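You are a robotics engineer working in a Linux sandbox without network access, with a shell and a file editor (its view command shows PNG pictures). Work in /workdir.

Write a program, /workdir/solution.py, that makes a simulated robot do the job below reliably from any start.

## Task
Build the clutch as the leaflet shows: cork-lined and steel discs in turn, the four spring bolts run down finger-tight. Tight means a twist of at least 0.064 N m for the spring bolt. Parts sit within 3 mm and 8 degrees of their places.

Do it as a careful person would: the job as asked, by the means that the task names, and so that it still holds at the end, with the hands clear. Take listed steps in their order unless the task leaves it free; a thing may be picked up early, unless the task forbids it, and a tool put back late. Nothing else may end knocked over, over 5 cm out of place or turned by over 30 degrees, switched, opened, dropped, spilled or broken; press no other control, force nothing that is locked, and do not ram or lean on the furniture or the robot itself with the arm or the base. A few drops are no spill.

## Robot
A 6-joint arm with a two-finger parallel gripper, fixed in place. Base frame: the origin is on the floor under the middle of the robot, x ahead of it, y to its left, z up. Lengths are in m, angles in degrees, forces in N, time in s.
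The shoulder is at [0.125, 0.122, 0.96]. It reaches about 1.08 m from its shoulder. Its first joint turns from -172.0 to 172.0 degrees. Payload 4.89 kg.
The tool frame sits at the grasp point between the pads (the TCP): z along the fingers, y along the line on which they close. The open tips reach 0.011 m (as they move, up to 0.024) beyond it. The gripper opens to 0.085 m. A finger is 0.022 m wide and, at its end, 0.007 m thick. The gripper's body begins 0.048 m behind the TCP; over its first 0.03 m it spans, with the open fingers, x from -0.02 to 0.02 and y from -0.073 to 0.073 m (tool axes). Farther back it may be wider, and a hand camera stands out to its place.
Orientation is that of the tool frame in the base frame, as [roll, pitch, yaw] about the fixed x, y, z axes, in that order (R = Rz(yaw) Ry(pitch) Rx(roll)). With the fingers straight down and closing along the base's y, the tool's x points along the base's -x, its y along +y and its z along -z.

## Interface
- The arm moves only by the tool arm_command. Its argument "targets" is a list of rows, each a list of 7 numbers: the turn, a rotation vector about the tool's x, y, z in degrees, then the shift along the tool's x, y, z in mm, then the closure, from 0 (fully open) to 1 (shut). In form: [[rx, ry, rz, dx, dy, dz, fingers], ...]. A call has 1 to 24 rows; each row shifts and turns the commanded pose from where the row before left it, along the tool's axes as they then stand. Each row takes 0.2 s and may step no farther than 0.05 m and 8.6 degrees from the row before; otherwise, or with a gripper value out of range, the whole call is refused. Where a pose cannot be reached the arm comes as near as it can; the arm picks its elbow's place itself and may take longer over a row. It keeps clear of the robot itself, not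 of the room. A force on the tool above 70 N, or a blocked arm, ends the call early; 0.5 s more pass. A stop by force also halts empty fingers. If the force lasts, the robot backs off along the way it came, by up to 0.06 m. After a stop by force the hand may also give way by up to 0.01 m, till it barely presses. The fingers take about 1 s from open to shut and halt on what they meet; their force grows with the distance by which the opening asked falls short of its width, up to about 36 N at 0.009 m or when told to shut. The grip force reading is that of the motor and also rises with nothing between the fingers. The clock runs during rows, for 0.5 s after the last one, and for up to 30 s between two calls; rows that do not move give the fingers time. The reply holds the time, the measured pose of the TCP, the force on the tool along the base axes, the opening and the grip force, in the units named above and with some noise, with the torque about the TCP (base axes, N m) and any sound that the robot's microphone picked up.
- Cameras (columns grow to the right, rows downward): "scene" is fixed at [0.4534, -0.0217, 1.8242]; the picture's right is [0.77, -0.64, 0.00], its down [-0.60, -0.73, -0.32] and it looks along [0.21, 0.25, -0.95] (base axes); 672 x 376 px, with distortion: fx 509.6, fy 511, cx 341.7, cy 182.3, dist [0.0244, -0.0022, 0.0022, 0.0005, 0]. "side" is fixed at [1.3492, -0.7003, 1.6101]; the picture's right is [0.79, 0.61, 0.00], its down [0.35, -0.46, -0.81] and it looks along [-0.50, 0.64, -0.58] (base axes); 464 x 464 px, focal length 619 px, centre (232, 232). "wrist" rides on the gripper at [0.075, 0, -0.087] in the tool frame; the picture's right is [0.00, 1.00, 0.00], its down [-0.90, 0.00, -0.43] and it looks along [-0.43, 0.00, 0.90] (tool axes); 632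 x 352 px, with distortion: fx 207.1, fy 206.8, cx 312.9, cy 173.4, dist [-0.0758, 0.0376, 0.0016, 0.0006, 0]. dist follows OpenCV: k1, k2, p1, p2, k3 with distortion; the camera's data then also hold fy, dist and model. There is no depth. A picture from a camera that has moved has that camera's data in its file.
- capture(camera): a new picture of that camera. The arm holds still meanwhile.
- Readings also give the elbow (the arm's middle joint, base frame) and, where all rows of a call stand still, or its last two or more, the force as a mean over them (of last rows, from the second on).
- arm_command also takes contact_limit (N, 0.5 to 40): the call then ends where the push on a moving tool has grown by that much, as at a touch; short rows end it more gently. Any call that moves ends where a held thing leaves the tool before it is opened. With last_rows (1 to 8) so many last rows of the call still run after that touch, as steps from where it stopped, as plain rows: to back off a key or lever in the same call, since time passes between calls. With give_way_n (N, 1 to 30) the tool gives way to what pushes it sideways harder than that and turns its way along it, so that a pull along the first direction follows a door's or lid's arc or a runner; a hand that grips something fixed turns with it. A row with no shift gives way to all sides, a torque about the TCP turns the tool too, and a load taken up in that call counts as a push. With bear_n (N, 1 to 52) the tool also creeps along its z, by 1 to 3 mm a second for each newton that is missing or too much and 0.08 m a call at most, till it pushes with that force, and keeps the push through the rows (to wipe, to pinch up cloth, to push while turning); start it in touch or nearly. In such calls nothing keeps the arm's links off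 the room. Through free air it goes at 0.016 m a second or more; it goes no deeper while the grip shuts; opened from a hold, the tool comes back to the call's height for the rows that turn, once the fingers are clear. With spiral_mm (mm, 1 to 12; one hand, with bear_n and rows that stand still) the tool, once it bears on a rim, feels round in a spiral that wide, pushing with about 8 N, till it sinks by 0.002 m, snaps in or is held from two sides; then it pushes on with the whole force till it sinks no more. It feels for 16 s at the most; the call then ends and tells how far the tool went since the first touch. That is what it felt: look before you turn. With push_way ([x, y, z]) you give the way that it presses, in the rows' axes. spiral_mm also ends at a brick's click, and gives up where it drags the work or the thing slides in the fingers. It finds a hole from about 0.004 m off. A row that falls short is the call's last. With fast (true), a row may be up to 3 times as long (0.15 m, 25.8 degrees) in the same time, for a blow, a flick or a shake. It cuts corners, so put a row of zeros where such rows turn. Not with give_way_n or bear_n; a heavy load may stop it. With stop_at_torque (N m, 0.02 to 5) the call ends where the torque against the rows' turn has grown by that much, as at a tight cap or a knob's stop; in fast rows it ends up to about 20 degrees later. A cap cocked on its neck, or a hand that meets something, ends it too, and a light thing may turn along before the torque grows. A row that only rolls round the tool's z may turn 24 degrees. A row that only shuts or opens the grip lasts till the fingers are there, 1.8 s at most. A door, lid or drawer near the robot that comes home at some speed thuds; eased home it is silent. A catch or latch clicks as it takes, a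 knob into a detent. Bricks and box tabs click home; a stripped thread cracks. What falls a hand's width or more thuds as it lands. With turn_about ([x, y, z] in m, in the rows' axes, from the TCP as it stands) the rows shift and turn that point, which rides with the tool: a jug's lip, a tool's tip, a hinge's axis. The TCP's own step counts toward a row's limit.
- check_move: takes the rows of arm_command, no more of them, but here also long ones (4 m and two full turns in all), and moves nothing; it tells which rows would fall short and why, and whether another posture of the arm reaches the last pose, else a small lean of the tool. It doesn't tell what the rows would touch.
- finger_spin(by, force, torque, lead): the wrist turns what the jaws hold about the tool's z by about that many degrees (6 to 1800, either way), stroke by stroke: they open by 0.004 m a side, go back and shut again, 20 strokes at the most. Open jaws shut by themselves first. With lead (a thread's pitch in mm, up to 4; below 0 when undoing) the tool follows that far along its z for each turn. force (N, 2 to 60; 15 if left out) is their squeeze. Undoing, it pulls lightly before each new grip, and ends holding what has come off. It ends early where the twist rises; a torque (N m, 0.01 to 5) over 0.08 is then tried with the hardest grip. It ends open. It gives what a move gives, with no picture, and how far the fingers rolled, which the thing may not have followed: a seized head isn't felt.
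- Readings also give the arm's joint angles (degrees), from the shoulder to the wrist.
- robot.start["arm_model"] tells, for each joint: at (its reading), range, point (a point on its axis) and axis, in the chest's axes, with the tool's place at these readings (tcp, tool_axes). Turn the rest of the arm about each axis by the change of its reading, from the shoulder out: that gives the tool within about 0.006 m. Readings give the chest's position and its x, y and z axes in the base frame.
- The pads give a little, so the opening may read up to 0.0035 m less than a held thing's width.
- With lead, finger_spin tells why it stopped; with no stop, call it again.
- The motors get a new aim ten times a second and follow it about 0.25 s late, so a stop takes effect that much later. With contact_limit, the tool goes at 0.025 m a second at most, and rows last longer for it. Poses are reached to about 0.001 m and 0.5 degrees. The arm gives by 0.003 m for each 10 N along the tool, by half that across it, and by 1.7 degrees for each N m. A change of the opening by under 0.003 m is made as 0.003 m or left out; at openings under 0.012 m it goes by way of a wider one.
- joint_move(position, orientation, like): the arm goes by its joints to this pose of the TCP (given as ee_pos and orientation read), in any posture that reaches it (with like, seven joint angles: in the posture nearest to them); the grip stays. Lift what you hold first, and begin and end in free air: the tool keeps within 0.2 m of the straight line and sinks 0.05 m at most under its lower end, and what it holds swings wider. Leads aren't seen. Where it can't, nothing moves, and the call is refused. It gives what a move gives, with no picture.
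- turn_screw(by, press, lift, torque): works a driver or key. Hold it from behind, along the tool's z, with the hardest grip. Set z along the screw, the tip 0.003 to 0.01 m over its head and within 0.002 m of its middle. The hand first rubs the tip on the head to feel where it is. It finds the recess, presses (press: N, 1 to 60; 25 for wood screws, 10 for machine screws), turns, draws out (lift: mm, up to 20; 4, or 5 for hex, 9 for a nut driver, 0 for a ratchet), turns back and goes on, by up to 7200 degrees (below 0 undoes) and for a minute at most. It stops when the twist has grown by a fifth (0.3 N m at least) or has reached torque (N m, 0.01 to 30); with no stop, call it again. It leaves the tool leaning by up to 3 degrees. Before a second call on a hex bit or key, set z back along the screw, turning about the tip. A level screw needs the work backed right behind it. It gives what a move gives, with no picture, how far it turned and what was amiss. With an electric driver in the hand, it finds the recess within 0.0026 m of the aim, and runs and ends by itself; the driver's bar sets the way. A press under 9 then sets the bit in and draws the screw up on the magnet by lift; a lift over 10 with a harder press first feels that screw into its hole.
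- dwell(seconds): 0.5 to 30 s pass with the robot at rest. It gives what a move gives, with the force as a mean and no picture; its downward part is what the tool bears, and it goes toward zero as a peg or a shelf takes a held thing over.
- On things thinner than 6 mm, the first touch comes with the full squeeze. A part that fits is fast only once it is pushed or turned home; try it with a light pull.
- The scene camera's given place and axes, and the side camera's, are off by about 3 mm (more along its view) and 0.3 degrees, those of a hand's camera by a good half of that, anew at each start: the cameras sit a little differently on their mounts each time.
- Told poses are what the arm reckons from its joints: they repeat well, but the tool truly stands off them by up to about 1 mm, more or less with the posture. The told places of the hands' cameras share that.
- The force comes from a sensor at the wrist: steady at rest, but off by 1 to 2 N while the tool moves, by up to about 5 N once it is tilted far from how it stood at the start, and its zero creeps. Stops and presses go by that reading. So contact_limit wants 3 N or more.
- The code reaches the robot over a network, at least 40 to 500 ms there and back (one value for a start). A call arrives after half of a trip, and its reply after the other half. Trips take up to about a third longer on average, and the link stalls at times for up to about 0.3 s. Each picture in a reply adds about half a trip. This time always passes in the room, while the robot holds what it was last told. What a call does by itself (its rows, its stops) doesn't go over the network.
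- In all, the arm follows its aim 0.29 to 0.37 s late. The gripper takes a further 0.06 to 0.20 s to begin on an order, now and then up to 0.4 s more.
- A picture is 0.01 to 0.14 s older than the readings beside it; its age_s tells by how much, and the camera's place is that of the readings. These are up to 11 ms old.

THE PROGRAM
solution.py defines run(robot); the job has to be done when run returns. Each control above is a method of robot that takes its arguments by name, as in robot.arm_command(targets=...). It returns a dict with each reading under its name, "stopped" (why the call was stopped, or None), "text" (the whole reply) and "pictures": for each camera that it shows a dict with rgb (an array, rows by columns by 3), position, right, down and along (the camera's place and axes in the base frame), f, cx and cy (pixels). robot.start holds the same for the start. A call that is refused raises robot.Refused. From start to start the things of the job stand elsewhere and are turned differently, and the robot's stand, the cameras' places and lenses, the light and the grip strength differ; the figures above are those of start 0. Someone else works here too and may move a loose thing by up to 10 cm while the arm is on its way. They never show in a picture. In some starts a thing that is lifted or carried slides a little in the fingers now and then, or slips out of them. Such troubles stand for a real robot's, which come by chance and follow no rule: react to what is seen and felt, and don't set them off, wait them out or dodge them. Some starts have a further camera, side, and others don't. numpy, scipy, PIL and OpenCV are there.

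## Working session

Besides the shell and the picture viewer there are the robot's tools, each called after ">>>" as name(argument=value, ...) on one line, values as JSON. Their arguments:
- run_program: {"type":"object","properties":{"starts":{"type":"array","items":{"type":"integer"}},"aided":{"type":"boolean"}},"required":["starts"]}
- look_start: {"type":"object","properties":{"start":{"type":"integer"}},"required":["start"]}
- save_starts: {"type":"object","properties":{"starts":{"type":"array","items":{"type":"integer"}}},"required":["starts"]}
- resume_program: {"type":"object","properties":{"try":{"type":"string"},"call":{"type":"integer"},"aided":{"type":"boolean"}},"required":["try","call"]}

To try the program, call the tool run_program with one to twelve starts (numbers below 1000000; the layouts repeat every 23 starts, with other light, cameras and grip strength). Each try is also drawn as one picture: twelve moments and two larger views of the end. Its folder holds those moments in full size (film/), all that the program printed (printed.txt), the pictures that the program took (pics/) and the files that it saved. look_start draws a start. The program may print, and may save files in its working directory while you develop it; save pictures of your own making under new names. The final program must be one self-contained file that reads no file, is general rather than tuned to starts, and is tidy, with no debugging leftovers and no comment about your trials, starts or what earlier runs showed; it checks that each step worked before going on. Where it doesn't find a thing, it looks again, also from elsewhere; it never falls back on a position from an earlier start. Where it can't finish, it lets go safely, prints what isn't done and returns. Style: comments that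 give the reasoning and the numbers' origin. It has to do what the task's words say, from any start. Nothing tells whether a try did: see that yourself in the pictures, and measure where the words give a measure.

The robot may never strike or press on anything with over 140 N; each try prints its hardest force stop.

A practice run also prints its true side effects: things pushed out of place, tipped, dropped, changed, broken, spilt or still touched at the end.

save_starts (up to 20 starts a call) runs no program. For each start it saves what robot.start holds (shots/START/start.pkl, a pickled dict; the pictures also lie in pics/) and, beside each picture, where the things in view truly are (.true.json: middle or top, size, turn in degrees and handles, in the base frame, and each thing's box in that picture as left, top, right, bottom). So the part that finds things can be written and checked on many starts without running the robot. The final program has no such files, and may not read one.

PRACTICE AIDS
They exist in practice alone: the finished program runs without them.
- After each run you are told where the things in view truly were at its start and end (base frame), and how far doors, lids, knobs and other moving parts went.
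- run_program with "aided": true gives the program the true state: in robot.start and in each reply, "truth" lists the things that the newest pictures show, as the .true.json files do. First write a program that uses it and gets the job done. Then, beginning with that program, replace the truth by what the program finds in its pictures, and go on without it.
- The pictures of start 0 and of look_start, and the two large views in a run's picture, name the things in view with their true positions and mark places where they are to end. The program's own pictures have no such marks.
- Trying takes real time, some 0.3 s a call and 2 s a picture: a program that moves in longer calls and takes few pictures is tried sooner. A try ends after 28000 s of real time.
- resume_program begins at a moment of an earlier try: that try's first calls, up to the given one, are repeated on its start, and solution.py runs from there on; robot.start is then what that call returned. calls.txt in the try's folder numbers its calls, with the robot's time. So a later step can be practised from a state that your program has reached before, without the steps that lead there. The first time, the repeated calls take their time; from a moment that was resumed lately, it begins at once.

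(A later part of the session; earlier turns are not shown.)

```bash
cd /workdir/dev; cat s1_core.py
```

```text
import copy
import itertools

import cv2
import numpy as np
from scipy import ndimage, optimize
from scipy.spatial.transform import Rotation

DEBUG = None
MM = 0.001
EX, EY, UP = np.eye(3)


class GiveUp(Exception):
    """A step cannot be finished."""


class Lost(Exception):
    """The held part has left the fingers, or sits in them so badly that it was put down."""


# ---------------------------------------------------------------- geometry

def unit(vector):
    return np.asarray(vector, float) / np.linalg.norm(vector)


def heading(degrees):
    return np.array([np.cos(np.radians(degrees)), np.sin(np.radians(degrees)), 0.0])


def azimuth(vector):
    return np.degrees(np.arctan2(vector[1], vector[0]))


def wrap(angle, period=360.0):
    return (angle + period / 2) % period - period / 2


def frame(origin=(0, 0, 0), axes=np.eye(3)):
    pose = np.eye(4)
    pose[:3, :3], pose[:3, 3] = axes, origin
    return pose


def turn(axis, degrees):
    return frame(axes=Rotation.from_rotvec(unit(axis) * np.radians(degrees)).as_matrix())


def shift(x=0.0, y=0.0, z=0.0):
    return frame((x, y, z))


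def frame_zx(origin, z_axis, x_hint):
    z_axis = unit(z_axis)
    y_axis = unit(np.cross(z_axis, x_hint))
    return frame(origin, np.column_stack([np.cross(y_axis, z_axis), y_axis, z_axis]))


def level(origin, yaw=0.0):
    return frame_zx(origin, UP, heading(yaw))


def downward(origin, yaw):
    """Fingers straight down, with the camera's side of the hand toward `yaw`."""
    return frame_zx(origin, -UP, heading(yaw))


def inverse(pose):
    return frame(-pose[:3, :3].T @ pose[:3, 3], pose[:3, :3].T)


def apply(pose, points):
    return np.asarray(points, float) @ pose[:3, :3].T + pose[:3, 3]


def moved(pose, offset):
    return frame(pose[:3, 3] + offset, pose[:3, :3])


def sideways(pose, goal):
    return np.linalg.norm((pose - goal)[:2, 3])


def nudge(six):
    """The small motion given as a shift (m) and a rotation vector (rad)."""
    return frame(six[:3], Rotation.from_rotvec(six[3:6]).as_matrix())


def nudges(rows):
    """The same for many rows at once."""
    poses = np.tile(np.eye(4), (len(rows), 1, 1))
    poses[:, :3, :3], poses[:, :3, 3] = Rotation.from_rotvec(rows[:, 3:6]).as_matrix(), rows[:, :3]
    return poses


def as_six(pose):
    return np.r_[pose[:3, 3], Rotation.from_matrix(pose[:3, :3]).as_rotvec()]


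def straight(start, end, step, turn_step=8.0):
    """Poses along the straight way from start (left out) to end."""
    six = as_six(inverse(start) @ end)
    count = int(np.ceil(max(np.linalg.norm(six[:3]) / step, np.degrees(np.linalg.norm(six[3:])) / turn_step, 1)))
    return [start @ nudge(six * k / count) for k in range(1, count + 1)]


def circle(radius, count, z=0.0, phase=0.0):
    angles = np.radians(phase) + np.arange(count) * 2 * np.pi / count
    return np.column_stack([radius * np.cos(angles), radius * np.sin(angles), np.full(count, z)])


# ---------------------------------------------------------------- the hand's shape

FULL_OPENING = 85.3 * MM
PAD_HALF_WIDTH, PAD_THICKNESS = 11 * MM, 7 * MM
CAMERA_IN_TOOL = frame_zx((0.075, 0, -0.087), (-0.43, 0, 0.90), EY)


def tip_reach(opening):
    """How far the finger tips stand beyond the TCP. They swing on 57 mm links: 11 mm open, 24 mm shut."""
    sag = 57.15 - np.sqrt(57.15 ** 2 - (opening / MM / 2 - 4.9) ** 2)
    return (24 - 0.92 * sag) * MM


def hand_spheres(opening):
    """Rows of x, y, z and radius that cover the hand in the tool frame, measured in mm on pictures of it."""
    half, tip = opening / MM / 2, tip_reach(opening) / MM
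    knuckle = np.array([0, 55.5 + 0.24 * half, -70 - 0.45 * half])
    elbow = np.array([0, half + 22, tip - 54])
    finger = [(x, half + 3.5, tip - back, 3.5) for x in (-8, -4, 0, 4, 8) for back in (3, 9, 16, 24, 32)]
    finger += [(x, half + 9, tip - back, 4) for x in (-4, 4) for back in (11, 18, 26, 34)]
    finger += [(x, half + 8, tip - 46, 10) for x in (-8, 8)]
    finger += [(x, *(elbow + (knuckle - elbow) * part)[1:], 10) for x in (-7, 7) for part in (0, 0.25, 0.5, 0.75, 1)]
    finger += [(x, half / 2 + 9, -50, 11) for x in (-9, 9)] + [(0, 24, -68, 20), (0, 26, -90, 20)]
    body = [(0, 0, -66, 20), (-45, 0, -92, 20), (-45, 0, -112, 20), (85, 0, -98, 24), (58, 0, -118, 12)]
    body += [(0, 0, z, 41) for z in range(-125, -250, -20)]
    return np.array(finger + [(x, -y, z, r) for x, y, z, r in finger] + body) * MM


OPEN_HAND = hand_spheres(FULL_OPENING)[hand_spheres(FULL_OPENING)[:, 3] > 5 * MM]


def lowest_tip(pose, opening):
    corners = [(x, y * (opening / 2 + PAD_THICKNESS), tip_reach(opening)) for x in (-PAD_HALF_WIDTH, PAD_HALF_WIDTH) for y in (-1, 1)]
    return apply(pose, corners)[:, 2].min()


def place_spheres(pose, spheres):
    return np.column_stack([apply(pose, spheres[:, :3]), spheres[:, 3]])


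class Solid:
    """A box standing on the plane z = 0 of its frame; rounding its upright edges fully makes a cylinder or tube."""

    def __init__(self, pose, half_x, half_y, height, rounding=0.0, bore=-1.0):
        self.pose, self.local, self.bore = pose, inverse(pose), bore
        self.half, self.height, self.rounding = np.array([half_x, half_y]), height, rounding
        self.bounds = self.corners().min(axis=0), self.corners().max(axis=0)

    @classmethod
    def cylinder(cls, foot, radius, height, bore=-1.0):
        return cls(frame(foot), radius, radius, height, radius, bore)

    def corners(self):
        """Points whose convex hull is the solid."""
        ring = circle(1.0, 24, phase=7.5)[:, :2]
        flat = np.sign(ring) * (self.half - self.rounding) + ring * self.rounding
        return apply(self.pose, np.vstack([np.column_stack([flat, np.full(24, z)]) for z in (0, self.height)]))

    def distance(self, points):
        local = apply(self.local, points)
        out = np.abs(local[..., :2]) - self.half + self.rounding
        side = np.linalg.norm(np.maximum(out, 0), axis=-1) + np.minimum(out.max(axis=-1), 0) - self.rounding
        side = np.maximum(side, self.bore - np.linalg.norm(local[..., :2], axis=-1))
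        over = np.abs(local[..., 2] - self.height / 2) - self.height / 2
        return np.hypot(np.maximum(side, 0), np.maximum(over, 0)) + np.minimum(np.maximum(side, over), 0)


def clearance(spheres, solids):
    """The least gap between the spheres and the solids, up to 0.05 m."""
    low, high = (spheres[:, :3] - spheres[:, 3:]).min(axis=0) - 0.05, (spheres[:, :3] + spheres[:, 3:]).max(axis=0) + 0.05
    near = [solid for solid in solids if (solid.bounds[0] < high).all() and (solid.bounds[1] > low).all()]
    return min([0.05] + [(solid.distance(spheres[:, :3]) - spheres[:, 3]).min() for solid in near])


# ---------------------------------------------------------------- the arm

class Kinematics:
    """Closed-form model of the six-joint arm, elbow up, with its lengths read from the robot's own model."""

    REAL_JOINTS = [0, 1, 3, 4, 5, 6]  # the third of the seven readings never moves

    def __init__(self, start):
        model = start["arm_model"]
        points, axes = (np.array(model[key])[self.REAL_JOINTS] for key in ("point", "axis"))
        self.limits = np.array(model["range"])[self.REAL_JOINTS]
        self.shoulder = np.array([*points[0, :2], points[1, 2]]) + start["chest position"]
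        side = axes[1]
        self.upper, self.fore = (np.linalg.norm(np.cross(points[k + 1] - points[k], side)) for k in (1, 2))
        self.offset = (points[4] - points[0]) @ side
        self.wrist = (points[3] - points[5]) @ axes[4]
        self.tool = (model["tcp"] - points[4]) @ axes[5]

    def chain(self, joints):
        """The elbow, the first wrist joint, the wrist's corner, its centre, and the tool's pose."""
        base, lift, bend, pitch, swing, roll = np.radians(joints)
        ahead, side = np.array([np.cos(base), np.sin(base), 0]), np.array([-np.sin(base), np.cos(base), 0])
        elbow = self.shoulder + self.upper * (np.sin(lift) * ahead + np.cos(lift) * UP)
        first = elbow + self.fore * (np.sin(lift + bend) * ahead + np.cos(lift + bend) * UP)
        slope = lift + bend - pitch
        link, normal = np.cos(slope) * ahead - np.sin(slope) * UP, np.sin(slope) * ahead + np.cos(slope) * UP
        corner = first + self.offset * side
        centre = corner + self.wrist * link
        z_axis, across = np.cos(swing) * side - np.sin(swing) * normal, np.cos(swing) * normal + np.sin(swing) * side
        x_axis, y_axis = -np.cos(roll) * link + np.sin(roll) * across, np.sin(roll) * link + np.cos(roll) * across
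        pose = frame(centre + self.tool * z_axis, np.column_stack([x_axis, y_axis, z_axis]))
        return elbow, first, corner, centre, pose

    def pose(self, joints):
        return self.chain(joints)[-1]

    def link_spheres(self, joints):
        """Spheres that cover the forearm (the first six) and the wrist."""
        elbow, first, corner, centre, _ = self.chain(joints)
        parts = [(elbow, first, 6, 0.055), (first, corner, 3, 0.06), (corner, centre, 3, 0.06)]
        return np.vstack([np.column_stack([np.linspace(a, b, n), np.full(n, r)]) for a, b, n, r in parts])

    def solve(self, pose, margin=4.0):
        """Joint angles for this pose, `margin` degrees inside their ranges, or None."""
        z_axis = pose[:3, 2]
        centre = pose[:3, 3] - self.tool * z_axis - self.shoulder
        if np.hypot(*centre[:2]) < 1.5 * self.offset:
            return None
        base = np.arctan2(centre[1], centre[0]) - np.arcsin(self.offset / np.hypot(*centre[:2]))
        ahead, side = np.array([np.cos(base), np.sin(base), 0]), np.array([-np.sin(base), np.cos(base), 0])
        swing = np.arccos(np.clip(z_axis @ side, -1, 1))
        if np.sin(swing) < 0.17:  # within 10 degrees of the wrist's singular posture
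            return None
        normal = (np.cos(swing) * side - z_axis) / np.sin(swing)
        slope = np.arctan2(normal @ ahead, normal[2])
        link = np.cos(slope) * ahead - np.sin(slope) * UP
        out, high = (centre - self.wrist * link) @ ahead, (centre - self.wrist * link)[2]
        cosine = (out ** 2 + high ** 2 - self.upper ** 2 - self.fore ** 2) / (2 * self.upper * self.fore)
        if abs(cosine) > np.cos(np.radians(8 + margin)):  # a nearly straight elbow follows poorly
            return None
        bend = np.arccos(cosine)
        lift = np.arctan2(out, high) - np.arctan2(self.fore * np.sin(bend), self.upper + self.fore * cosine)
        roll = np.arctan2(pose[:3, 1] @ link, -pose[:3, 0] @ link)
        joints = np.degrees([base, lift, bend, lift + bend - slope, swing, roll])
        inside = (joints > self.limits[:, 0] + margin) & (joints < self.limits[:, 1] - margin)
        return joints if inside.all() else None


class Arm:
    """Turns poses into rows, and keeps track of the commanded pose from which the rows count."""

    def __init__(self, robot):
        self.robot, self.kinematics = robot, Kinematics(robot.start)
        self.closure = 1 - min(robot.start["grip_width"] / FULL_OPENING, 1)
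        self.holding = False
        self.random = np.random.default_rng(0)
        self.read(robot.start)
        self.anchor()

    def read(self, reply):
        self.reply = reply
        self.pose = frame(reply["ee_pos"], Rotation.from_euler("xyz", reply["orientation"], degrees=True).as_matrix())
        self.joints = np.array(reply["joint angles"])[Kinematics.REAL_JOINTS]
        self.force, self.width = np.array(reply["contact_force"]), reply["grip_width"]
        return reply

    def anchor(self):
        """After a stop the commanded pose is known only from the readings."""
        self.aim, self.moves_since_anchor = self.pose, 0

    def send(self, poses, closure=None, **options):
        """Runs through the poses; returns why the arm stopped early, or None."""
        self.closure = self.closure if closure is None else float(closure)
        rows, last = [], self.aim
        for pose in poses:
            six = as_six(inverse(last) @ pose)
            rows.append([*np.degrees(six[3:]).tolist(), *(six[:3] / MM).tolist(), self.closure])
            last = pose
        self.aim = last
        for first in range(0, len(rows), 24):
            stopped = self.read(self.robot.arm_command(targets=rows[first:first + 24], **options))["stopped"]
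            if stopped:
                self.anchor()
                return stopped
        return None

    def glide(self, poses, **options):
        """A move through free air: the reading then refines the estimate of the commanded pose."""
        stopped = self.send(poses, **options)
        if not stopped:
            self.moves_since_anchor += 1
            error = as_six(inverse(self.aim) @ self.pose)
            beyond_rounding = np.abs(error[:3]).max() > 1.2 * MM or np.abs(error[3:]).max() > np.radians(0.7)
            self.aim = self.aim @ nudge(error * (0.8 if beyond_rounding else max(0.5 / self.moves_since_anchor, 0.1)))
        return stopped

    def line(self, pose, step=30 * MM, **options):
        return self.glide(straight(self.aim, pose, step), **options)

    def settle(self, pose, error_of, tolerance, tries=8):
        """Moves are rounded to about a millimetre; a small detour with a turn in it rounds them anew."""
        for attempt in range(tries):
            if error_of(self.pose) < tolerance * (1 + attempt / tries):
                return
            detour = moved(pose, 2 * MM * UP) @ turn(self.random.normal(size=3), 2.0)
            self.glide(straight(self.aim, moved(detour, self.random.uniform(-2, 2, 3) * [MM, MM, 0]), 30 * MM) + [pose])

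    def open_to(self, opening):
        self.send([self.aim], closure=np.clip(1 - opening / FULL_OPENING, 0, 1))

    def rest_force(self):
        return np.array(self.read(self.robot.dwell(seconds=0.5))["contact_force"])


# ---------------------------------------------------------------- pictures

def read_pixels(image, pixels):
    flat = pixels.reshape(-1, 2)
    rows = np.resize(flat, (len(flat) // 1024 + 1, 1024, 2)).astype(np.float32)  # remap wants an oblong
    values = cv2.remap(image, rows, None, cv2.INTER_LINEAR, borderValue=(np.nan,) * 4)
    return values.reshape(-1, *image.shape[2:])[:len(flat)].reshape(*pixels.shape[:-1], *image.shape[2:])


class View:
    """A picture with its camera; `mount` corrects the camera's told pose, in the camera's own axes."""

    def __init__(self, picture, mount=np.eye(4)):
        self.rgb = np.array(picture["rgb"], np.float32)
        left, _, right = np.linalg.svd(np.column_stack([picture["right"], picture["down"], picture["along"]]))
        self.told = frame(picture["position"], left @ right)
        self.focal = np.array([picture["f"], picture.get("fy", picture["f"])])
        self.centre = np.array([picture["cx"], picture["cy"]])
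        self.distortion = np.array(picture.get("dist", np.zeros(5)), float)
        self.remount(mount)

    def remount(self, mount):
        self.pose = self.told @ mount
        self.local, self.position = inverse(self.pose), self.pose[:3, 3]

    def project(self, points):
        local = apply(self.local, points)
        depth = np.maximum(local[..., 2], 1e-3)
        x, y = np.clip(local[..., 0] / depth, -3, 3), np.clip(local[..., 1] / depth, -3, 3)
        k1, k2, p1, p2, k3 = self.distortion
        r2 = x * x + y * y
        gain = 1 + r2 * (k1 + r2 * (k2 + r2 * k3))
        bent = np.stack([x * gain + 2 * p1 * x * y + p2 * (r2 + 2 * x * x),
                         y * gain + p1 * (r2 + 2 * y * y) + 2 * p2 * x * y], axis=-1)
        return bent * self.focal + self.centre

    def rays(self, pixels):
        pixels = np.asarray(pixels, float)
        matrix = np.array([[self.focal[0], 0, self.centre[0]], [0, self.focal[1], self.centre[1]], [0, 0, 1]])
        flat = cv2.undistortPoints(pixels.reshape(-1, 1, 2), matrix, self.distortion).reshape(-1, 2)
        return (np.column_stack([flat, np.ones(len(flat))]) @ self.pose[:3, :3].T).reshape(*pixels.shape[:-1], 3)

    def at_height(self, pixels, z):
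        rays = self.rays(pixels)
        return self.position + rays * ((z - self.position[2]) / rays[..., 2:])

    def sample(self, points, image=None):
        """The picture's (or a like-sized image's) values where these points appear; NaN outside it."""
        return read_pixels(self.rgb if image is None else image, self.project(points))

    def cover(self, hulls, grow=0):
        """The pixels covered by the convex hulls of these sets of points."""
        mask = np.zeros(self.rgb.shape[:2], np.uint8)
        for points in hulls:
            if (apply(self.local, points)[:, 2] > 0).any():
                cv2.fillConvexPoly(mask, cv2.convexHull(np.round(self.project(points) * 8).astype(np.int32)), 1, shift=3)
        return cv2.dilate(mask, np.ones((2 * grow + 1, 2 * grow + 1))) > 0

    def blank_hand(self, opening):
        """Blanks the pixels in which the hand's own camera sees the fingers."""
        mask = np.zeros(self.rgb.shape[:2], np.uint8)
        tool = self.told @ inverse(CAMERA_IN_TOOL)
        spheres = place_spheres(tool, hand_spheres(opening))
        for centre, radius in zip(spheres[:, :3], spheres[:, 3] + 4 * MM):
            depth = apply(self.local, centre)[2]
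            if depth > 30 * MM:
                cv2.circle(mask, self.project(centre).astype(int).tolist(), int(self.focal[0] * radius / depth), 1, -1)
        self.rgb[mask > 0] = np.nan

    def without(self, solids, grow=1):
        """A copy in which these solids are blanked."""
        other = copy.copy(self)
        other.rgb = np.where(self.cover([solid.corners() for solid in solids], grow)[..., None], np.float32("nan"), self.rgb)
        return other


class Patch:
    """A grid on the plane z = 0 of a frame, for redrawing pictures as seen square to that plane."""

    def __init__(self, pose, half_x, half_y, cell):
        self.pose, self.cell = pose, cell
        self.x, self.y = np.meshgrid(*(np.arange(-round(h / cell), round(h / cell) + 1) * cell for h in (half_x, half_y)))
        self.points = apply(pose, np.stack([self.x, self.y, 0 * self.x], axis=-1))

    def point(self, row, column):
        return apply(self.pose, (self.x[0, 0] + column * self.cell, self.y[0, 0] + row * self.cell, 0))


def peak(image):
    """Row and column of the highest value, between the cells, and that value."""
    row, column = np.unravel_index(np.argmax(image), image.shape)
    near = np.pad(image, 1, mode="edge")[row:row + 3, column:column + 3]
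    steps = [(a - c) / min(2 * (a - 2 * b + c), -1e-12) for a, b, c in (near[:, 1], near[1])]
    return row + steps[0], column + steps[1], image[row, column]


def correlate(image, template, mask=None):
    """Normalised correlation of the template, centred on each cell of the image."""
    image = np.where(np.isnan(image), np.nanmean(image) if np.isfinite(image).any() else 0, image).astype(np.float32)
    weight = np.ones_like(template, np.float32) if mask is None else mask.astype(np.float32)
    weight = weight / weight.sum()
    template = template - (template * weight).sum()
    template = (template / np.sqrt((template ** 2 * weight).sum())).astype(np.float32)
    image = image - image.mean()
    spread = cv2.filter2D(image ** 2, -1, weight) - cv2.filter2D(image, -1, weight) ** 2
    return cv2.filter2D(image, -1, template * weight) / np.sqrt(np.maximum(spread, 0) + 0.02 * image.var() + 1e-9)


def search(score, middle, spread, count=600, rounds=14, seed=0):
    """Maximises a score of many parameter rows at once by the cross-entropy method; returns the row and its score."""
    random = np.random.default_rng(seed)
    rows = middle + random.normal(size=(4 * count, len(middle))) * spread
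    for _ in range(rounds):
        scores = score(rows)
        order = np.argsort(-scores)[:count // 12]
        best, top = rows[order], scores[order[0]]
        pick = best[random.integers(len(best), size=(3, count))]
        rows = np.vstack([best, pick[0] + 0.5 * (pick[1] - pick[2]) + 0.01 * random.normal(size=pick[0].shape) * spread])
    return best[0], top
```

```bash
cd /workdir/dev; cat s6_move.py s8_handle.py
```

```text
# ---------------------------------------------------------------- moving among the things

NO_LOAD = np.zeros((0, 4))


class Mover:
    """Plans the arm's ways round what is known to stand on the bench."""

    def __init__(self, robot):
        self.robot, self.arm = robot, Arm(robot)
        self.kinematics = self.arm.kinematics
        self.bench, self.mount = BENCH_GUESS, np.eye(4)
        self.load = NO_LOAD
        self.pedestal = Solid.cylinder(self.kinematics.shoulder * (1, 1, 0), 0.2, self.kinematics.shoulder[2] + 0.1)

    def solids(self):
        return []

    def room(self, poses, opening, solids, load=NO_LOAD):
        """The least distance of hand, load and arm from the solids and the bench; small spheres may go 6 mm lower.

        Poses out of reach have no room, nor have those at which the opened hand would come near the arm itself.
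        """
        spheres = []
        hand = np.vstack([hand_spheres(opening), load])
        for pose in poses:
            joints = self.kinematics.solve(pose, margin=2.0)
            if joints is None:
                return -1.0
            links, wide = self.kinematics.link_spheres(joints), place_spheres(pose, OPEN_HAND)
            apart = np.linalg.norm(wide[:, None, :3] - links[:6, :3], axis=-1) - wide[:, 3:] - links[:6, 3]
            if min(apart.min(), (self.pedestal.distance(wide[:, :3]) - wide[:, 3]).min()) < 0.025:
                return -1.0
            spheres += [place_spheres(pose, hand), links]
        spheres = np.vstack(spheres)
        heights = spheres[:, 2] - spheres[:, 3] + 6 * MM * (spheres[:, 3] < 5 * MM) - self.bench
        return min(clearance(spheres, solids), heights.min())

    def swing(self, start, end):
        """Poses along the way on which all joints turn evenly, which keeps them inside their ranges."""
        first, last = (self.kinematics.solve(pose, margin=0.0) for pose in (start, end))
        if first is None or last is None:
            return None
        fine = [self.kinematics.pose(joints) for joints in np.linspace(first, last, 121)[1:-1]] + [end]
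        steps = np.array([as_six(inverse(a) @ b) for a, b in zip([start] + fine, fine)])
        effort = np.cumsum(np.maximum(np.linalg.norm(steps[:, :3], axis=1) / 0.04,
                                      np.degrees(np.linalg.norm(steps[:, 3:], axis=1)) / 7.0))
        marks = np.searchsorted(effort, np.linspace(0, effort[-1], int(np.ceil(effort[-1])) + 1)[1:-1])
        return [fine[mark] for mark in marks] + [end]

    def raised(self, pose, height):
        """The pose lifted to that height, and drawn toward the robot where it is out of reach otherwise."""
        inward = -unit((pose[:3, 3] - self.kinematics.shoulder) * (1, 1, 0))
        for pull in (0, 0.02, 0.05, 0.1) if height > pose[2, 3] else ():
            lifted = moved(pose, (height - pose[2, 3]) * UP + pull * inward)
            if self.kinematics.solve(lifted) is not None:
                return lifted
        return pose

    def plan(self, start, goal, margin):
        """The lowest way that leaves the margin, or as much as its two ends do; None if every way collides."""
        def through(poses, step, turn_step):
            poses = [start] + [pose for pose in poses if pose is not start and pose is not goal] + [goal]
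            return [pose for a, b in zip(poses, poses[1:]) for pose in straight(a, b, step, turn_step)]

        def room_along(poses):
            return self.room(through(poses, 0.012, 6.0), opening, solids, self.load)

        solids, opening = self.solids(), self.arm.width
        ends = min(self.room([pose], opening, solids, self.load) for pose in (start, goal))
        enough, ways, lowest = min(margin, ends - 1 * MM), [(-1.0, None)], min(start[2, 3], goal[2, 3])
        for height in np.arange(lowest, max(lowest + 0.1, self.bench + 0.6), 0.03):
            first, last = (self.raised(pose, height) for pose in (start, goal))
            middle = self.swing(first, last)
            ways += [] if middle is None else [(room_along([first] + middle), [first] + middle)]
            if ways[-1][0] > enough:
                break
        room, way = max(ways, key=lambda entry: entry[0])
        if room < min(2 * MM, max(ends, -5 * MM) - 1 * MM):
            return None
        if len(self.load):  # what slips should not fall far
            low = self.sagged(way, lowest, solids, margin + 4 * MM)
            way = low if room_along(low) > min(room, enough) - 1 * MM else way
        return through(way, 0.049, 8.5)

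    def sagged(self, way, lowest, solids, margin):
        """The way let down till it just clears the solids, and any small part that someone may have moved."""
        solids, drops = solids + [Solid(frame((0, 0, self.bench)), 2, 2, 0.025)], []
        fine = way[:1] + [pose for a, b in zip(way, way[1:]) for pose in (a @ nudge(as_six(inverse(a) @ b) / 2), b)]
        for pose in fine:
            drop, most = 0.0, pose[2, 3] - lowest
            while drop < most and (spare := self.room([moved(pose, -drop * UP)], self.arm.width, solids, self.load) - margin) > 4 * MM:
                drop += spare
            drops.append(min(drop, most))
        drops = ndimage.minimum_filter1d(drops, 3, mode="nearest")[::2]
        drops = (drops + 0.04 * np.abs(np.subtract.outer(*[np.arange(len(way))] * 2))).min(axis=1)  # no steeper than 45 degrees
        return [moved(pose, -drop * UP) for pose, drop in zip(way, drops)]

    def travel(self, goal, margin=25 * MM):
        for _ in range(3):
            way = self.plan(self.arm.aim, goal, margin)
            if way is None:
                raise GiveUp("the arm finds no free way to a pose that it needs")
            stopped = self.arm.glide(way + [goal])
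            self.check_grip()
            if not stopped:
                return
        raise GiveUp(f"the arm is stopped again and again: {stopped}")

    def check_grip(self):
        if self.arm.holding and self.arm.width < 1 * MM:
            raise Lost

    def easiest(self, poses, opening, margin=10 * MM, solids=None, load=NO_LOAD):
        """Of the poses that leave the margin, the one that the joints reach with least turning; None if none does."""
        solids = self.solids() if solids is None else solids
        reachable = [(pose, joints) for pose in poses if (joints := self.kinematics.solve(pose)) is not None]
        reachable.sort(key=lambda entry: np.linalg.norm((entry[1] - self.arm.joints) * (1, 1, 1, 1, 1, 0.5)))
        return next((pose for pose, _ in reachable if self.room([pose], opening, solids, load) > margin), None)

    def capture(self, camera="wrist", with_hand=False):
        picture = self.robot.capture(camera=camera)["pictures"][camera]
        if camera != "wrist":
            return View(picture)
        view = View(picture, self.mount)
        if not with_hand:
            view.blank_hand(self.arm.width)
        return view

    def look(self, target, distance, yaw, slant=15.0, leeway=30.0):
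        """A picture of the target from about that side, or None where the hand has no room for it."""
        for farther, aside in itertools.product((0, 0.04, 0.08), np.linspace(0, leeway, 4)):
            poses = [camera_pose(target, distance + farther, yaw + side, slant) for side in (-aside, aside)]
            pose = self.easiest(poses, self.arm.width, 20 * MM, load=self.load)
            if pose is not None and self.plan(self.arm.aim, pose, 25 * MM) is not None:
                self.travel(pose)
                return self.capture()
        return None


def camera_pose(target, distance, yaw, slant):
    """The tool pose at which the camera sees the target from the side `yaw`, `slant` degrees off the plumb line.

    The fingers fill the picture's lower half, so the target is put 12 degrees above its middle.
    """
    back = np.cos(np.radians(slant)) * UP + np.sin(np.radians(slant)) * heading(yaw)
    return frame_zx(target + distance * back, -back, heading(yaw - 90)) @ turn(EX, -12) @ inverse(CAMERA_IN_TOOL)


# ---------------------------------------------------------------- taking and placing small parts

def pads_at(point, width):
    """The tool pose at which the middle of the pads' front edge is at this frame's origin, fingers along its -z."""
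    return point @ downward((0, 0, 0), 0) @ shift(z=-tip_reach(width))


class Handler(Surveyor):
    """Picks small parts up, sets them down and puts them into or onto something."""

    def __init__(self, robot):
        super().__init__(robot)
        self.held = None  # the part in the fingers, with its pose in the tool frame
        self.taken = None  # where that part lay

    def close_views(self, point, solids):
        """One picture from above and two aslant, from sides on which nothing is in the way."""
        views, yaws = [self.look(point, 0.16, self.toward_robot(point), 5, leeway=180)], []
        for turned in sorted(range(-180, 180, 20), key=lambda angle: abs(abs(angle) - 50)):
            yaw = self.toward_robot(point) + turned
            sight = point + np.outer(np.arange(0.012, 0.16, 0.004), np.cos(np.radians(35)) * UP + np.sin(np.radians(35)) * heading(yaw))
            free = clearance(np.column_stack([sight, np.zeros(len(sight))]), solids) > 3 * MM
            if free and len(yaws) < 2 and all(abs(wrap(yaw - other)) > 70 for other in yaws):
                views.append(self.look(point, 0.16, yaw, 35, leeway=0))
                yaws += [] if views[-1] is None else [yaw]
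        return [view for view in views if view is not None]

    def inspect(self, thing):
        """Measures the thing's pose from close by; tells whether it is still there."""
        views = self.close_views(thing.middle, self.solids(but=thing))
        behind = [solid for solid in self.basket() + self.surroundings() if solid.bounds[1][2] > thing.middle[2] + 5 * MM]
        views = [view.without([solid for solid in behind if self.hides(solid, view, thing.middle)]) for view in views]
        if not views:
            return False
        seen = self.recognise(thing.part, views, thing.middle, 14 * MM, count=150, rounds=12)
        each = [thing.part.evidence(seen.pose[None], [view], [thing.part.images(view, self.kit)])[0] for view in views]
        if DEBUG: DEBUG('inspect', thing.part.name, np.round(each, 2), (apply(inverse(self.kit), seen.middle) * 1000).round(1), round(seen.pose[2, 2], 2))
        thing.pose = seen.pose
        return seen.match > 0.27 and min(each) > 0.1

    @staticmethod
    def hides(solid, view, point):
        return solid.distance(np.linspace(point + 15 * MM * unit(view.position - point), view.position, 60)).min() < 8 * MM

    def find(self, part):
        """A loose part of this kind, measured from close by. Things get moved and dropped, so the list may be stale."""
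        for aside in (0, 60, -60, None):
            candidates = [thing for thing in self.loose if thing.part is part]
            candidates.sort(key=lambda thing: (thing.match, 0) if thing.match >= 1 else
                            (0, clearance(np.r_[thing.middle + 5 * MM * UP, 0][None], self.solids(but=thing))))
            if candidates and (self.inspect(candidates[-1]) or self.inspect(candidates[-1])):
                return candidates[-1]
            if aside is not None:
                self.take_stock(self.overview(aside))
        raise GiveUp(f"no {part.name} is to be found")

    def roomiest(self, grasps, thing, usable=lambda grasp: True):
        """The first of these (tool pose, width) that leaves the fingers 5 mm of room, else the best; with its opening."""
        floor = apply(thing.pose, thing.part.surface)[:, 2].min()
        solids = [solid for solid in self.solids(but=thing) if solid.bounds[1][2] > floor + 2 * MM]
        best = (0.5 * MM, None)
        for tool, width in grasps:
            if lowest_tip(tool, width) < floor + 0.8 * MM or self.kinematics.solve(tool) is None:
                continue
            for gap in (4 * MM, 2 * MM):
                way = [tool, tool @ shift(z=-0.015), tool @ shift(z=-0.035), moved(tool, 0.025 * UP)]
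                room = min(self.room(way, width + 2 * gap, solids), gap + 1 * MM)
                if room > best[0] + 0.2 * MM and usable(tool):
                    best = room, (tool, width, width + 2 * gap)
            if best[0] > 4.7 * MM:
                break
        return best[1]

    def head_grasps(self, thing):
        """Grasps on the part's last step with the pads upright, those nearest to its axis first."""
        part, poses = thing.part, [thing.pose]
        if part.reversible and not thing.upright:
            poses.append(thing.pose @ shift(z=part.length) @ turn(EY, 180))
        yaws = np.arange(0, 360, (part.period or 15) if thing.upright else 180)
        leans = range(0, 31, 10) if thing.upright else range(10, 51, 5)
        offsets = [(aside, 0, higher) for aside in (0, 6 * MM, -6 * MM) for higher in (0, 1 * MM, 2 * MM)]
        for lean, offset in itertools.product(leans, offsets if thing.upright else offsets[:3]):
            height = part.grip + 7.5 * MM * np.tan(np.radians(lean))
            tools = [moved(pads_at(pose @ turn(UP, yaw) @ shift(offset[0], 0, height) @ turn(EY, way * lean), part.width), offset[2] * UP)
                     for pose in poses for yaw in yaws for way in ((1, -1) if lean else (1,))]
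            tools = [(tool, joints) for tool in tools if (joints := self.kinematics.solve(tool)) is not None]
            for tool, _ in sorted(tools, key=lambda entry: abs(entry[1][5] - self.arm.joints[5])):
                yield tool, part.width

    @staticmethod
    def hold_of(thing, tool):
        """The part's pose in the tool frame once the pads have closed on it."""
        hold = inverse(tool) @ thing.pose
        if thing.part.reversible and hold[2, 2] > 0:
            hold = hold @ shift(z=thing.part.length) @ turn(EY, 180)
        if abs(hold[1, 2]) < 0.3:  # they centre it and turn its axis parallel to themselves
            hold = frame_zx(hold[:3, 3] * (1, 0, 1), hold[:3, 2] * (1, 0, 1), hold[:3, 0])
        return hold

    def take(self, thing, tool, width, opening, slack=4.5 * MM):
        """Closes the fingers on the thing and lifts it; tells whether they hold it, at most `slack` under its width."""
        arm, start = self.arm, tool @ shift(z=-0.035)
        arm.open_to(opening)
        self.travel(start)
        arm.settle(start, lambda pose: np.abs((inverse(tool) @ pose @ shift(z=0.035))[:2, 3]).max(), 0.5 * MM)
        view = self.capture(with_hand=True)
        there = thing.part.evidence(thing.pose[None], [view], [thing.part.images(view, self.kit)])[0]
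        stopped = there < 0.12 or arm.line(tool, step=6 * MM, contact_limit=4)  # someone may have moved it meanwhile
        if not stopped:
            arm.open_to(0)
        if DEBUG: DEBUG('take', thing.part.name, 'there', round(there, 2), stopped, 'width', round(width * 1000, 1), arm.width, 'err', (as_six(inverse(tool) @ arm.pose) * 1000).round(1))
        if stopped or not -slack < arm.width - width < 2 * MM:
            arm.open_to(opening)
            arm.line(start, step=8 * MM)
            return False
        hold = self.hold_of(thing, arm.pose)
        self.loose.remove(thing)
        self.taken, self.held, arm.holding = thing, Thing(thing.part, hold), True
        points = apply(hold, thing.part.surface[::3])
        self.load = np.column_stack([points, np.full(len(points), 1 * MM)])
        arm.line(moved(arm.aim, 0.025 * UP), step=8 * MM)
        self.check_grip()
        return True

    def let_go(self, gap=4 * MM, back=0.035):
        arm = self.arm
        arm.open_to(arm.width + 2 * gap + 1 * MM)
        self.forget_load()
        arm.line(arm.aim @ shift(z=-back), step=8 * MM)

    def forget_load(self):
        self.held, self.load, self.arm.holding = None, NO_LOAD, False

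    def recover(self):
        """After a slip: draws the fingers clear of wherever the part has come to rest."""
        self.forget_load()
        self.arm.line(self.raised(self.arm.aim, max(self.arm.aim[2, 3] + 0.03, self.bench + 0.19)), step=15 * MM, contact_limit=15)

    def placing(self, poses, hold, width, lift):
        """The tool pose that brings a part held so to one of these poses, with room for the opened fingers."""
        tools = [pose @ inverse(hold) for pose in poses]
        tools = [tool for tool in tools if self.kinematics.solve(moved(tool, lift * UP)) is not None]
        for margin in (5 * MM, 1 * MM):
            tool = self.easiest(tools, width + 9 * MM, margin)
            if tool is not None:
                return tool
        return None

    def insert(self, seats, depth):
        """Lowers the held part to one of these poses, going `depth` into or over something; tells whether it got there.

        A part that has slid a little in the fingers touches down early, and the spiral finds a hole that it misses.
        """
        arm, hold = self.arm, self.held.pose
        goal = self.placing(seats, hold, self.held.part.width, depth + 12 * MM)
        if goal is None:
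            return False
        above, enough = moved(goal, (depth + 9 * MM) * UP), max(depth / 2, 1.5 * MM)
        self.travel(moved(above, 5 * MM * UP), 12 * MM)
        arm.line(above)
        arm.settle(above, lambda pose: sideways(pose @ hold, goal @ hold), 0.3 * MM)
        self.check_grip()
        touched = arm.line(moved(goal, -5 * MM * UP), step=3 * MM, contact_limit=4)
        self.check_grip()
        if DEBUG: DEBUG('insert', self.held.part.name, bool(touched), ((((arm.pose - goal) @ hold)[:3, 3]) * 1000).round(1), arm.force)
        if touched and (arm.pose - goal)[2, 3] > enough:
            arm.send([arm.aim] * 2, bear_n=10, push_way=(-arm.aim[2, :3]).tolist(), spiral_mm=3)
            arm.anchor()
            self.check_grip()
            if DEBUG: DEBUG(' spiral', ((((arm.pose - goal) @ hold)[:3, 3]) * 1000).round(1), arm.force)
        if touched and (arm.pose - goal)[2, 3] < enough:
            return True
        arm.line(moved(arm.aim, (above - arm.aim)[2, 3] * UP + 8 * MM * UP), step=8 * MM)
        self.check_grip()
        return False

    def free_spots(self, near):
        """Places on the bare bench with 5 cm of room all round, the nearest first."""
        points = Patch(self.kit, 0.5, 0.25, 0.03).points.reshape(-1, 3)
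        room = np.min([solid.distance(points + 4 * MM * UP) for solid in self.solids()] + [-self.top.distance(points)], axis=0)
        points = points[(room > 0.05) & (np.linalg.norm(points - self.kinematics.shoulder, axis=1) < 0.9)]
        return points[np.argsort(np.linalg.norm(points - near, axis=1))]

    def put_down(self):
        """Sets whatever is held on the bare bench, as it hangs in the fingers."""
        arm, part, hold = self.arm, self.held.part, self.held.pose
        lowest = (place_spheres(arm.pose, self.load)[:, 2] - self.load[:, 3]).min()
        drop = min(lowest, lowest_tip(arm.pose, arm.width)) - self.bench
        middle = part.middle(arm.pose @ hold)
        for spot, higher in itertools.product(self.free_spots(middle)[:30], (0.012, 0.03)):
            above = moved(arm.pose, (spot - middle) * (1, 1, 0) + (higher - drop) * UP)
            if self.room([above], arm.width + 9 * MM, self.solids(), self.load) > 3 * MM and self.plan(arm.aim, above, 12 * MM):
                self.travel(above, 12 * MM)
                break
        arm.line(moved(arm.aim, -0.035 * UP), step=3 * MM, contact_limit=4)
        self.loose.append(Thing(part, arm.pose @ hold))
        self.let_go()

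    def haul(self, thing):
        """Moves a part out of a tight or distant place, taken from any side on which the fingers have room."""
        part, points = thing.part, apply(thing.pose, thing.part.surface)
        low, high, _ = part.steps[np.argmax(part.steps[:, 2])]
        widest, floor, grasps = apply(thing.pose, (0, 0, (low + high) / 2)), points[:, 2].min(), []
        for lean, yaw, aside, higher in itertools.product((0, 15, 30, 45), range(0, 360, 15), (0, 6, -6), (1.5, 4)):
            across = (points - widest) @ heading(yaw + 90)
            tips = widest * (1, 1, 0) + heading(yaw + 90) * (across.max() + across.min()) / 2 + aside * MM * heading(yaw)
            tips[2] = floor + higher * MM + PAD_HALF_WIDTH * np.sin(np.radians(lean)) + (part.grip / 2 if thing.upright else 0)
            askew = abs(wrap(yaw - azimuth(thing.pose[:3, 2]), 180)) * (not thing.upright)
            tool = pads_at(level(tips, yaw) @ turn(EY, -lean), np.ptp(across))
            grasps.append((askew + lean / 2 + 2 * abs(aside) + 4 * higher, tool, np.ptp(across)))
        grasp = self.roomiest([entry[1:] for entry in sorted(grasps, key=lambda entry: entry[0]) if entry[2] < 0.07], thing)
        if grasp is None:
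            raise GiveUp(f"the fingers have no room at the {part.name}")
        if DEBUG: DEBUG('haul', np.round(self.kit[:3, :3].T @ grasp[0][:3, 2], 2))
        if self.take(thing, *grasp, slack=grasp[1] - 4 * MM):  # closing, the pads may turn it
            self.put_down()

    def bring_out(self, thing):
        """Lays a part that cannot be taken by its head where, and so that, it can."""
        part = thing.part
        rest = part.rests()[1]
        loose, self.loose = self.loose, [other for other in self.loose if other is not thing]
        places = (Thing(part, level(spot, self.toward_robot(spot) + turned) @ rest)
                  for spot in self.free_spots(thing.middle) for turned in (0, 45, -45, 90, -90))
        place = next((place for place in places if all(
            self.roomiest(itertools.islice(self.head_grasps(trial), 12), trial) for trial in
            (Thing(part, level(place.middle, 0) @ turn(UP, off) @ inverse(level(place.middle, 0)) @ place.pose) for off in (0, -25, 25)))), None)
        self.loose = loose
        if place is None:
            raise GiveUp(f"there is no free place to lay the {part.name} on")
        low, high, radius = part.steps[np.argmax(part.steps[:, 2])]
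        grasps = [(pads_at(level(apply(thing.pose, (0, 0, (low + high) / 2)), azimuth(thing.pose[:3, 2]) + yaw)
                           @ turn(EY, lean if yaw == 0 else -lean) @ shift(z=-2.8 * MM), 2 * radius), 2 * radius)
                  for lean in (20, 15, 25, 10, 0) for yaw in (0, 180)]

        def laying(tool):
            for less in (0, 4, 50):
                pose = moved(part.resting(place.pose @ turn(EY, less), self.bench), 0.5 * MM * UP)
                goal = pose @ inverse(thing.pose) @ tool
                if lowest_tip(goal, 2 * radius) > self.bench + 0.8 * MM and self.room([goal, moved(goal, 0.025 * UP)], 0.03, self.solids(but=thing)) > 3 * MM:
                    return pose
            return None

        grasp = self.roomiest(grasps, thing, lambda tool: laying(tool) is not None)
        if grasp is None:
            return self.haul(thing)
        pose = laying(grasp[0])
        if self.take(thing, *grasp):
            goal = pose @ inverse(self.held.pose)
            self.travel(moved(goal, 0.02 * UP), 12 * MM)
            self.arm.line(goal, step=4 * MM, contact_limit=4)
            self.let_go()
            self.loose.append(place)
```

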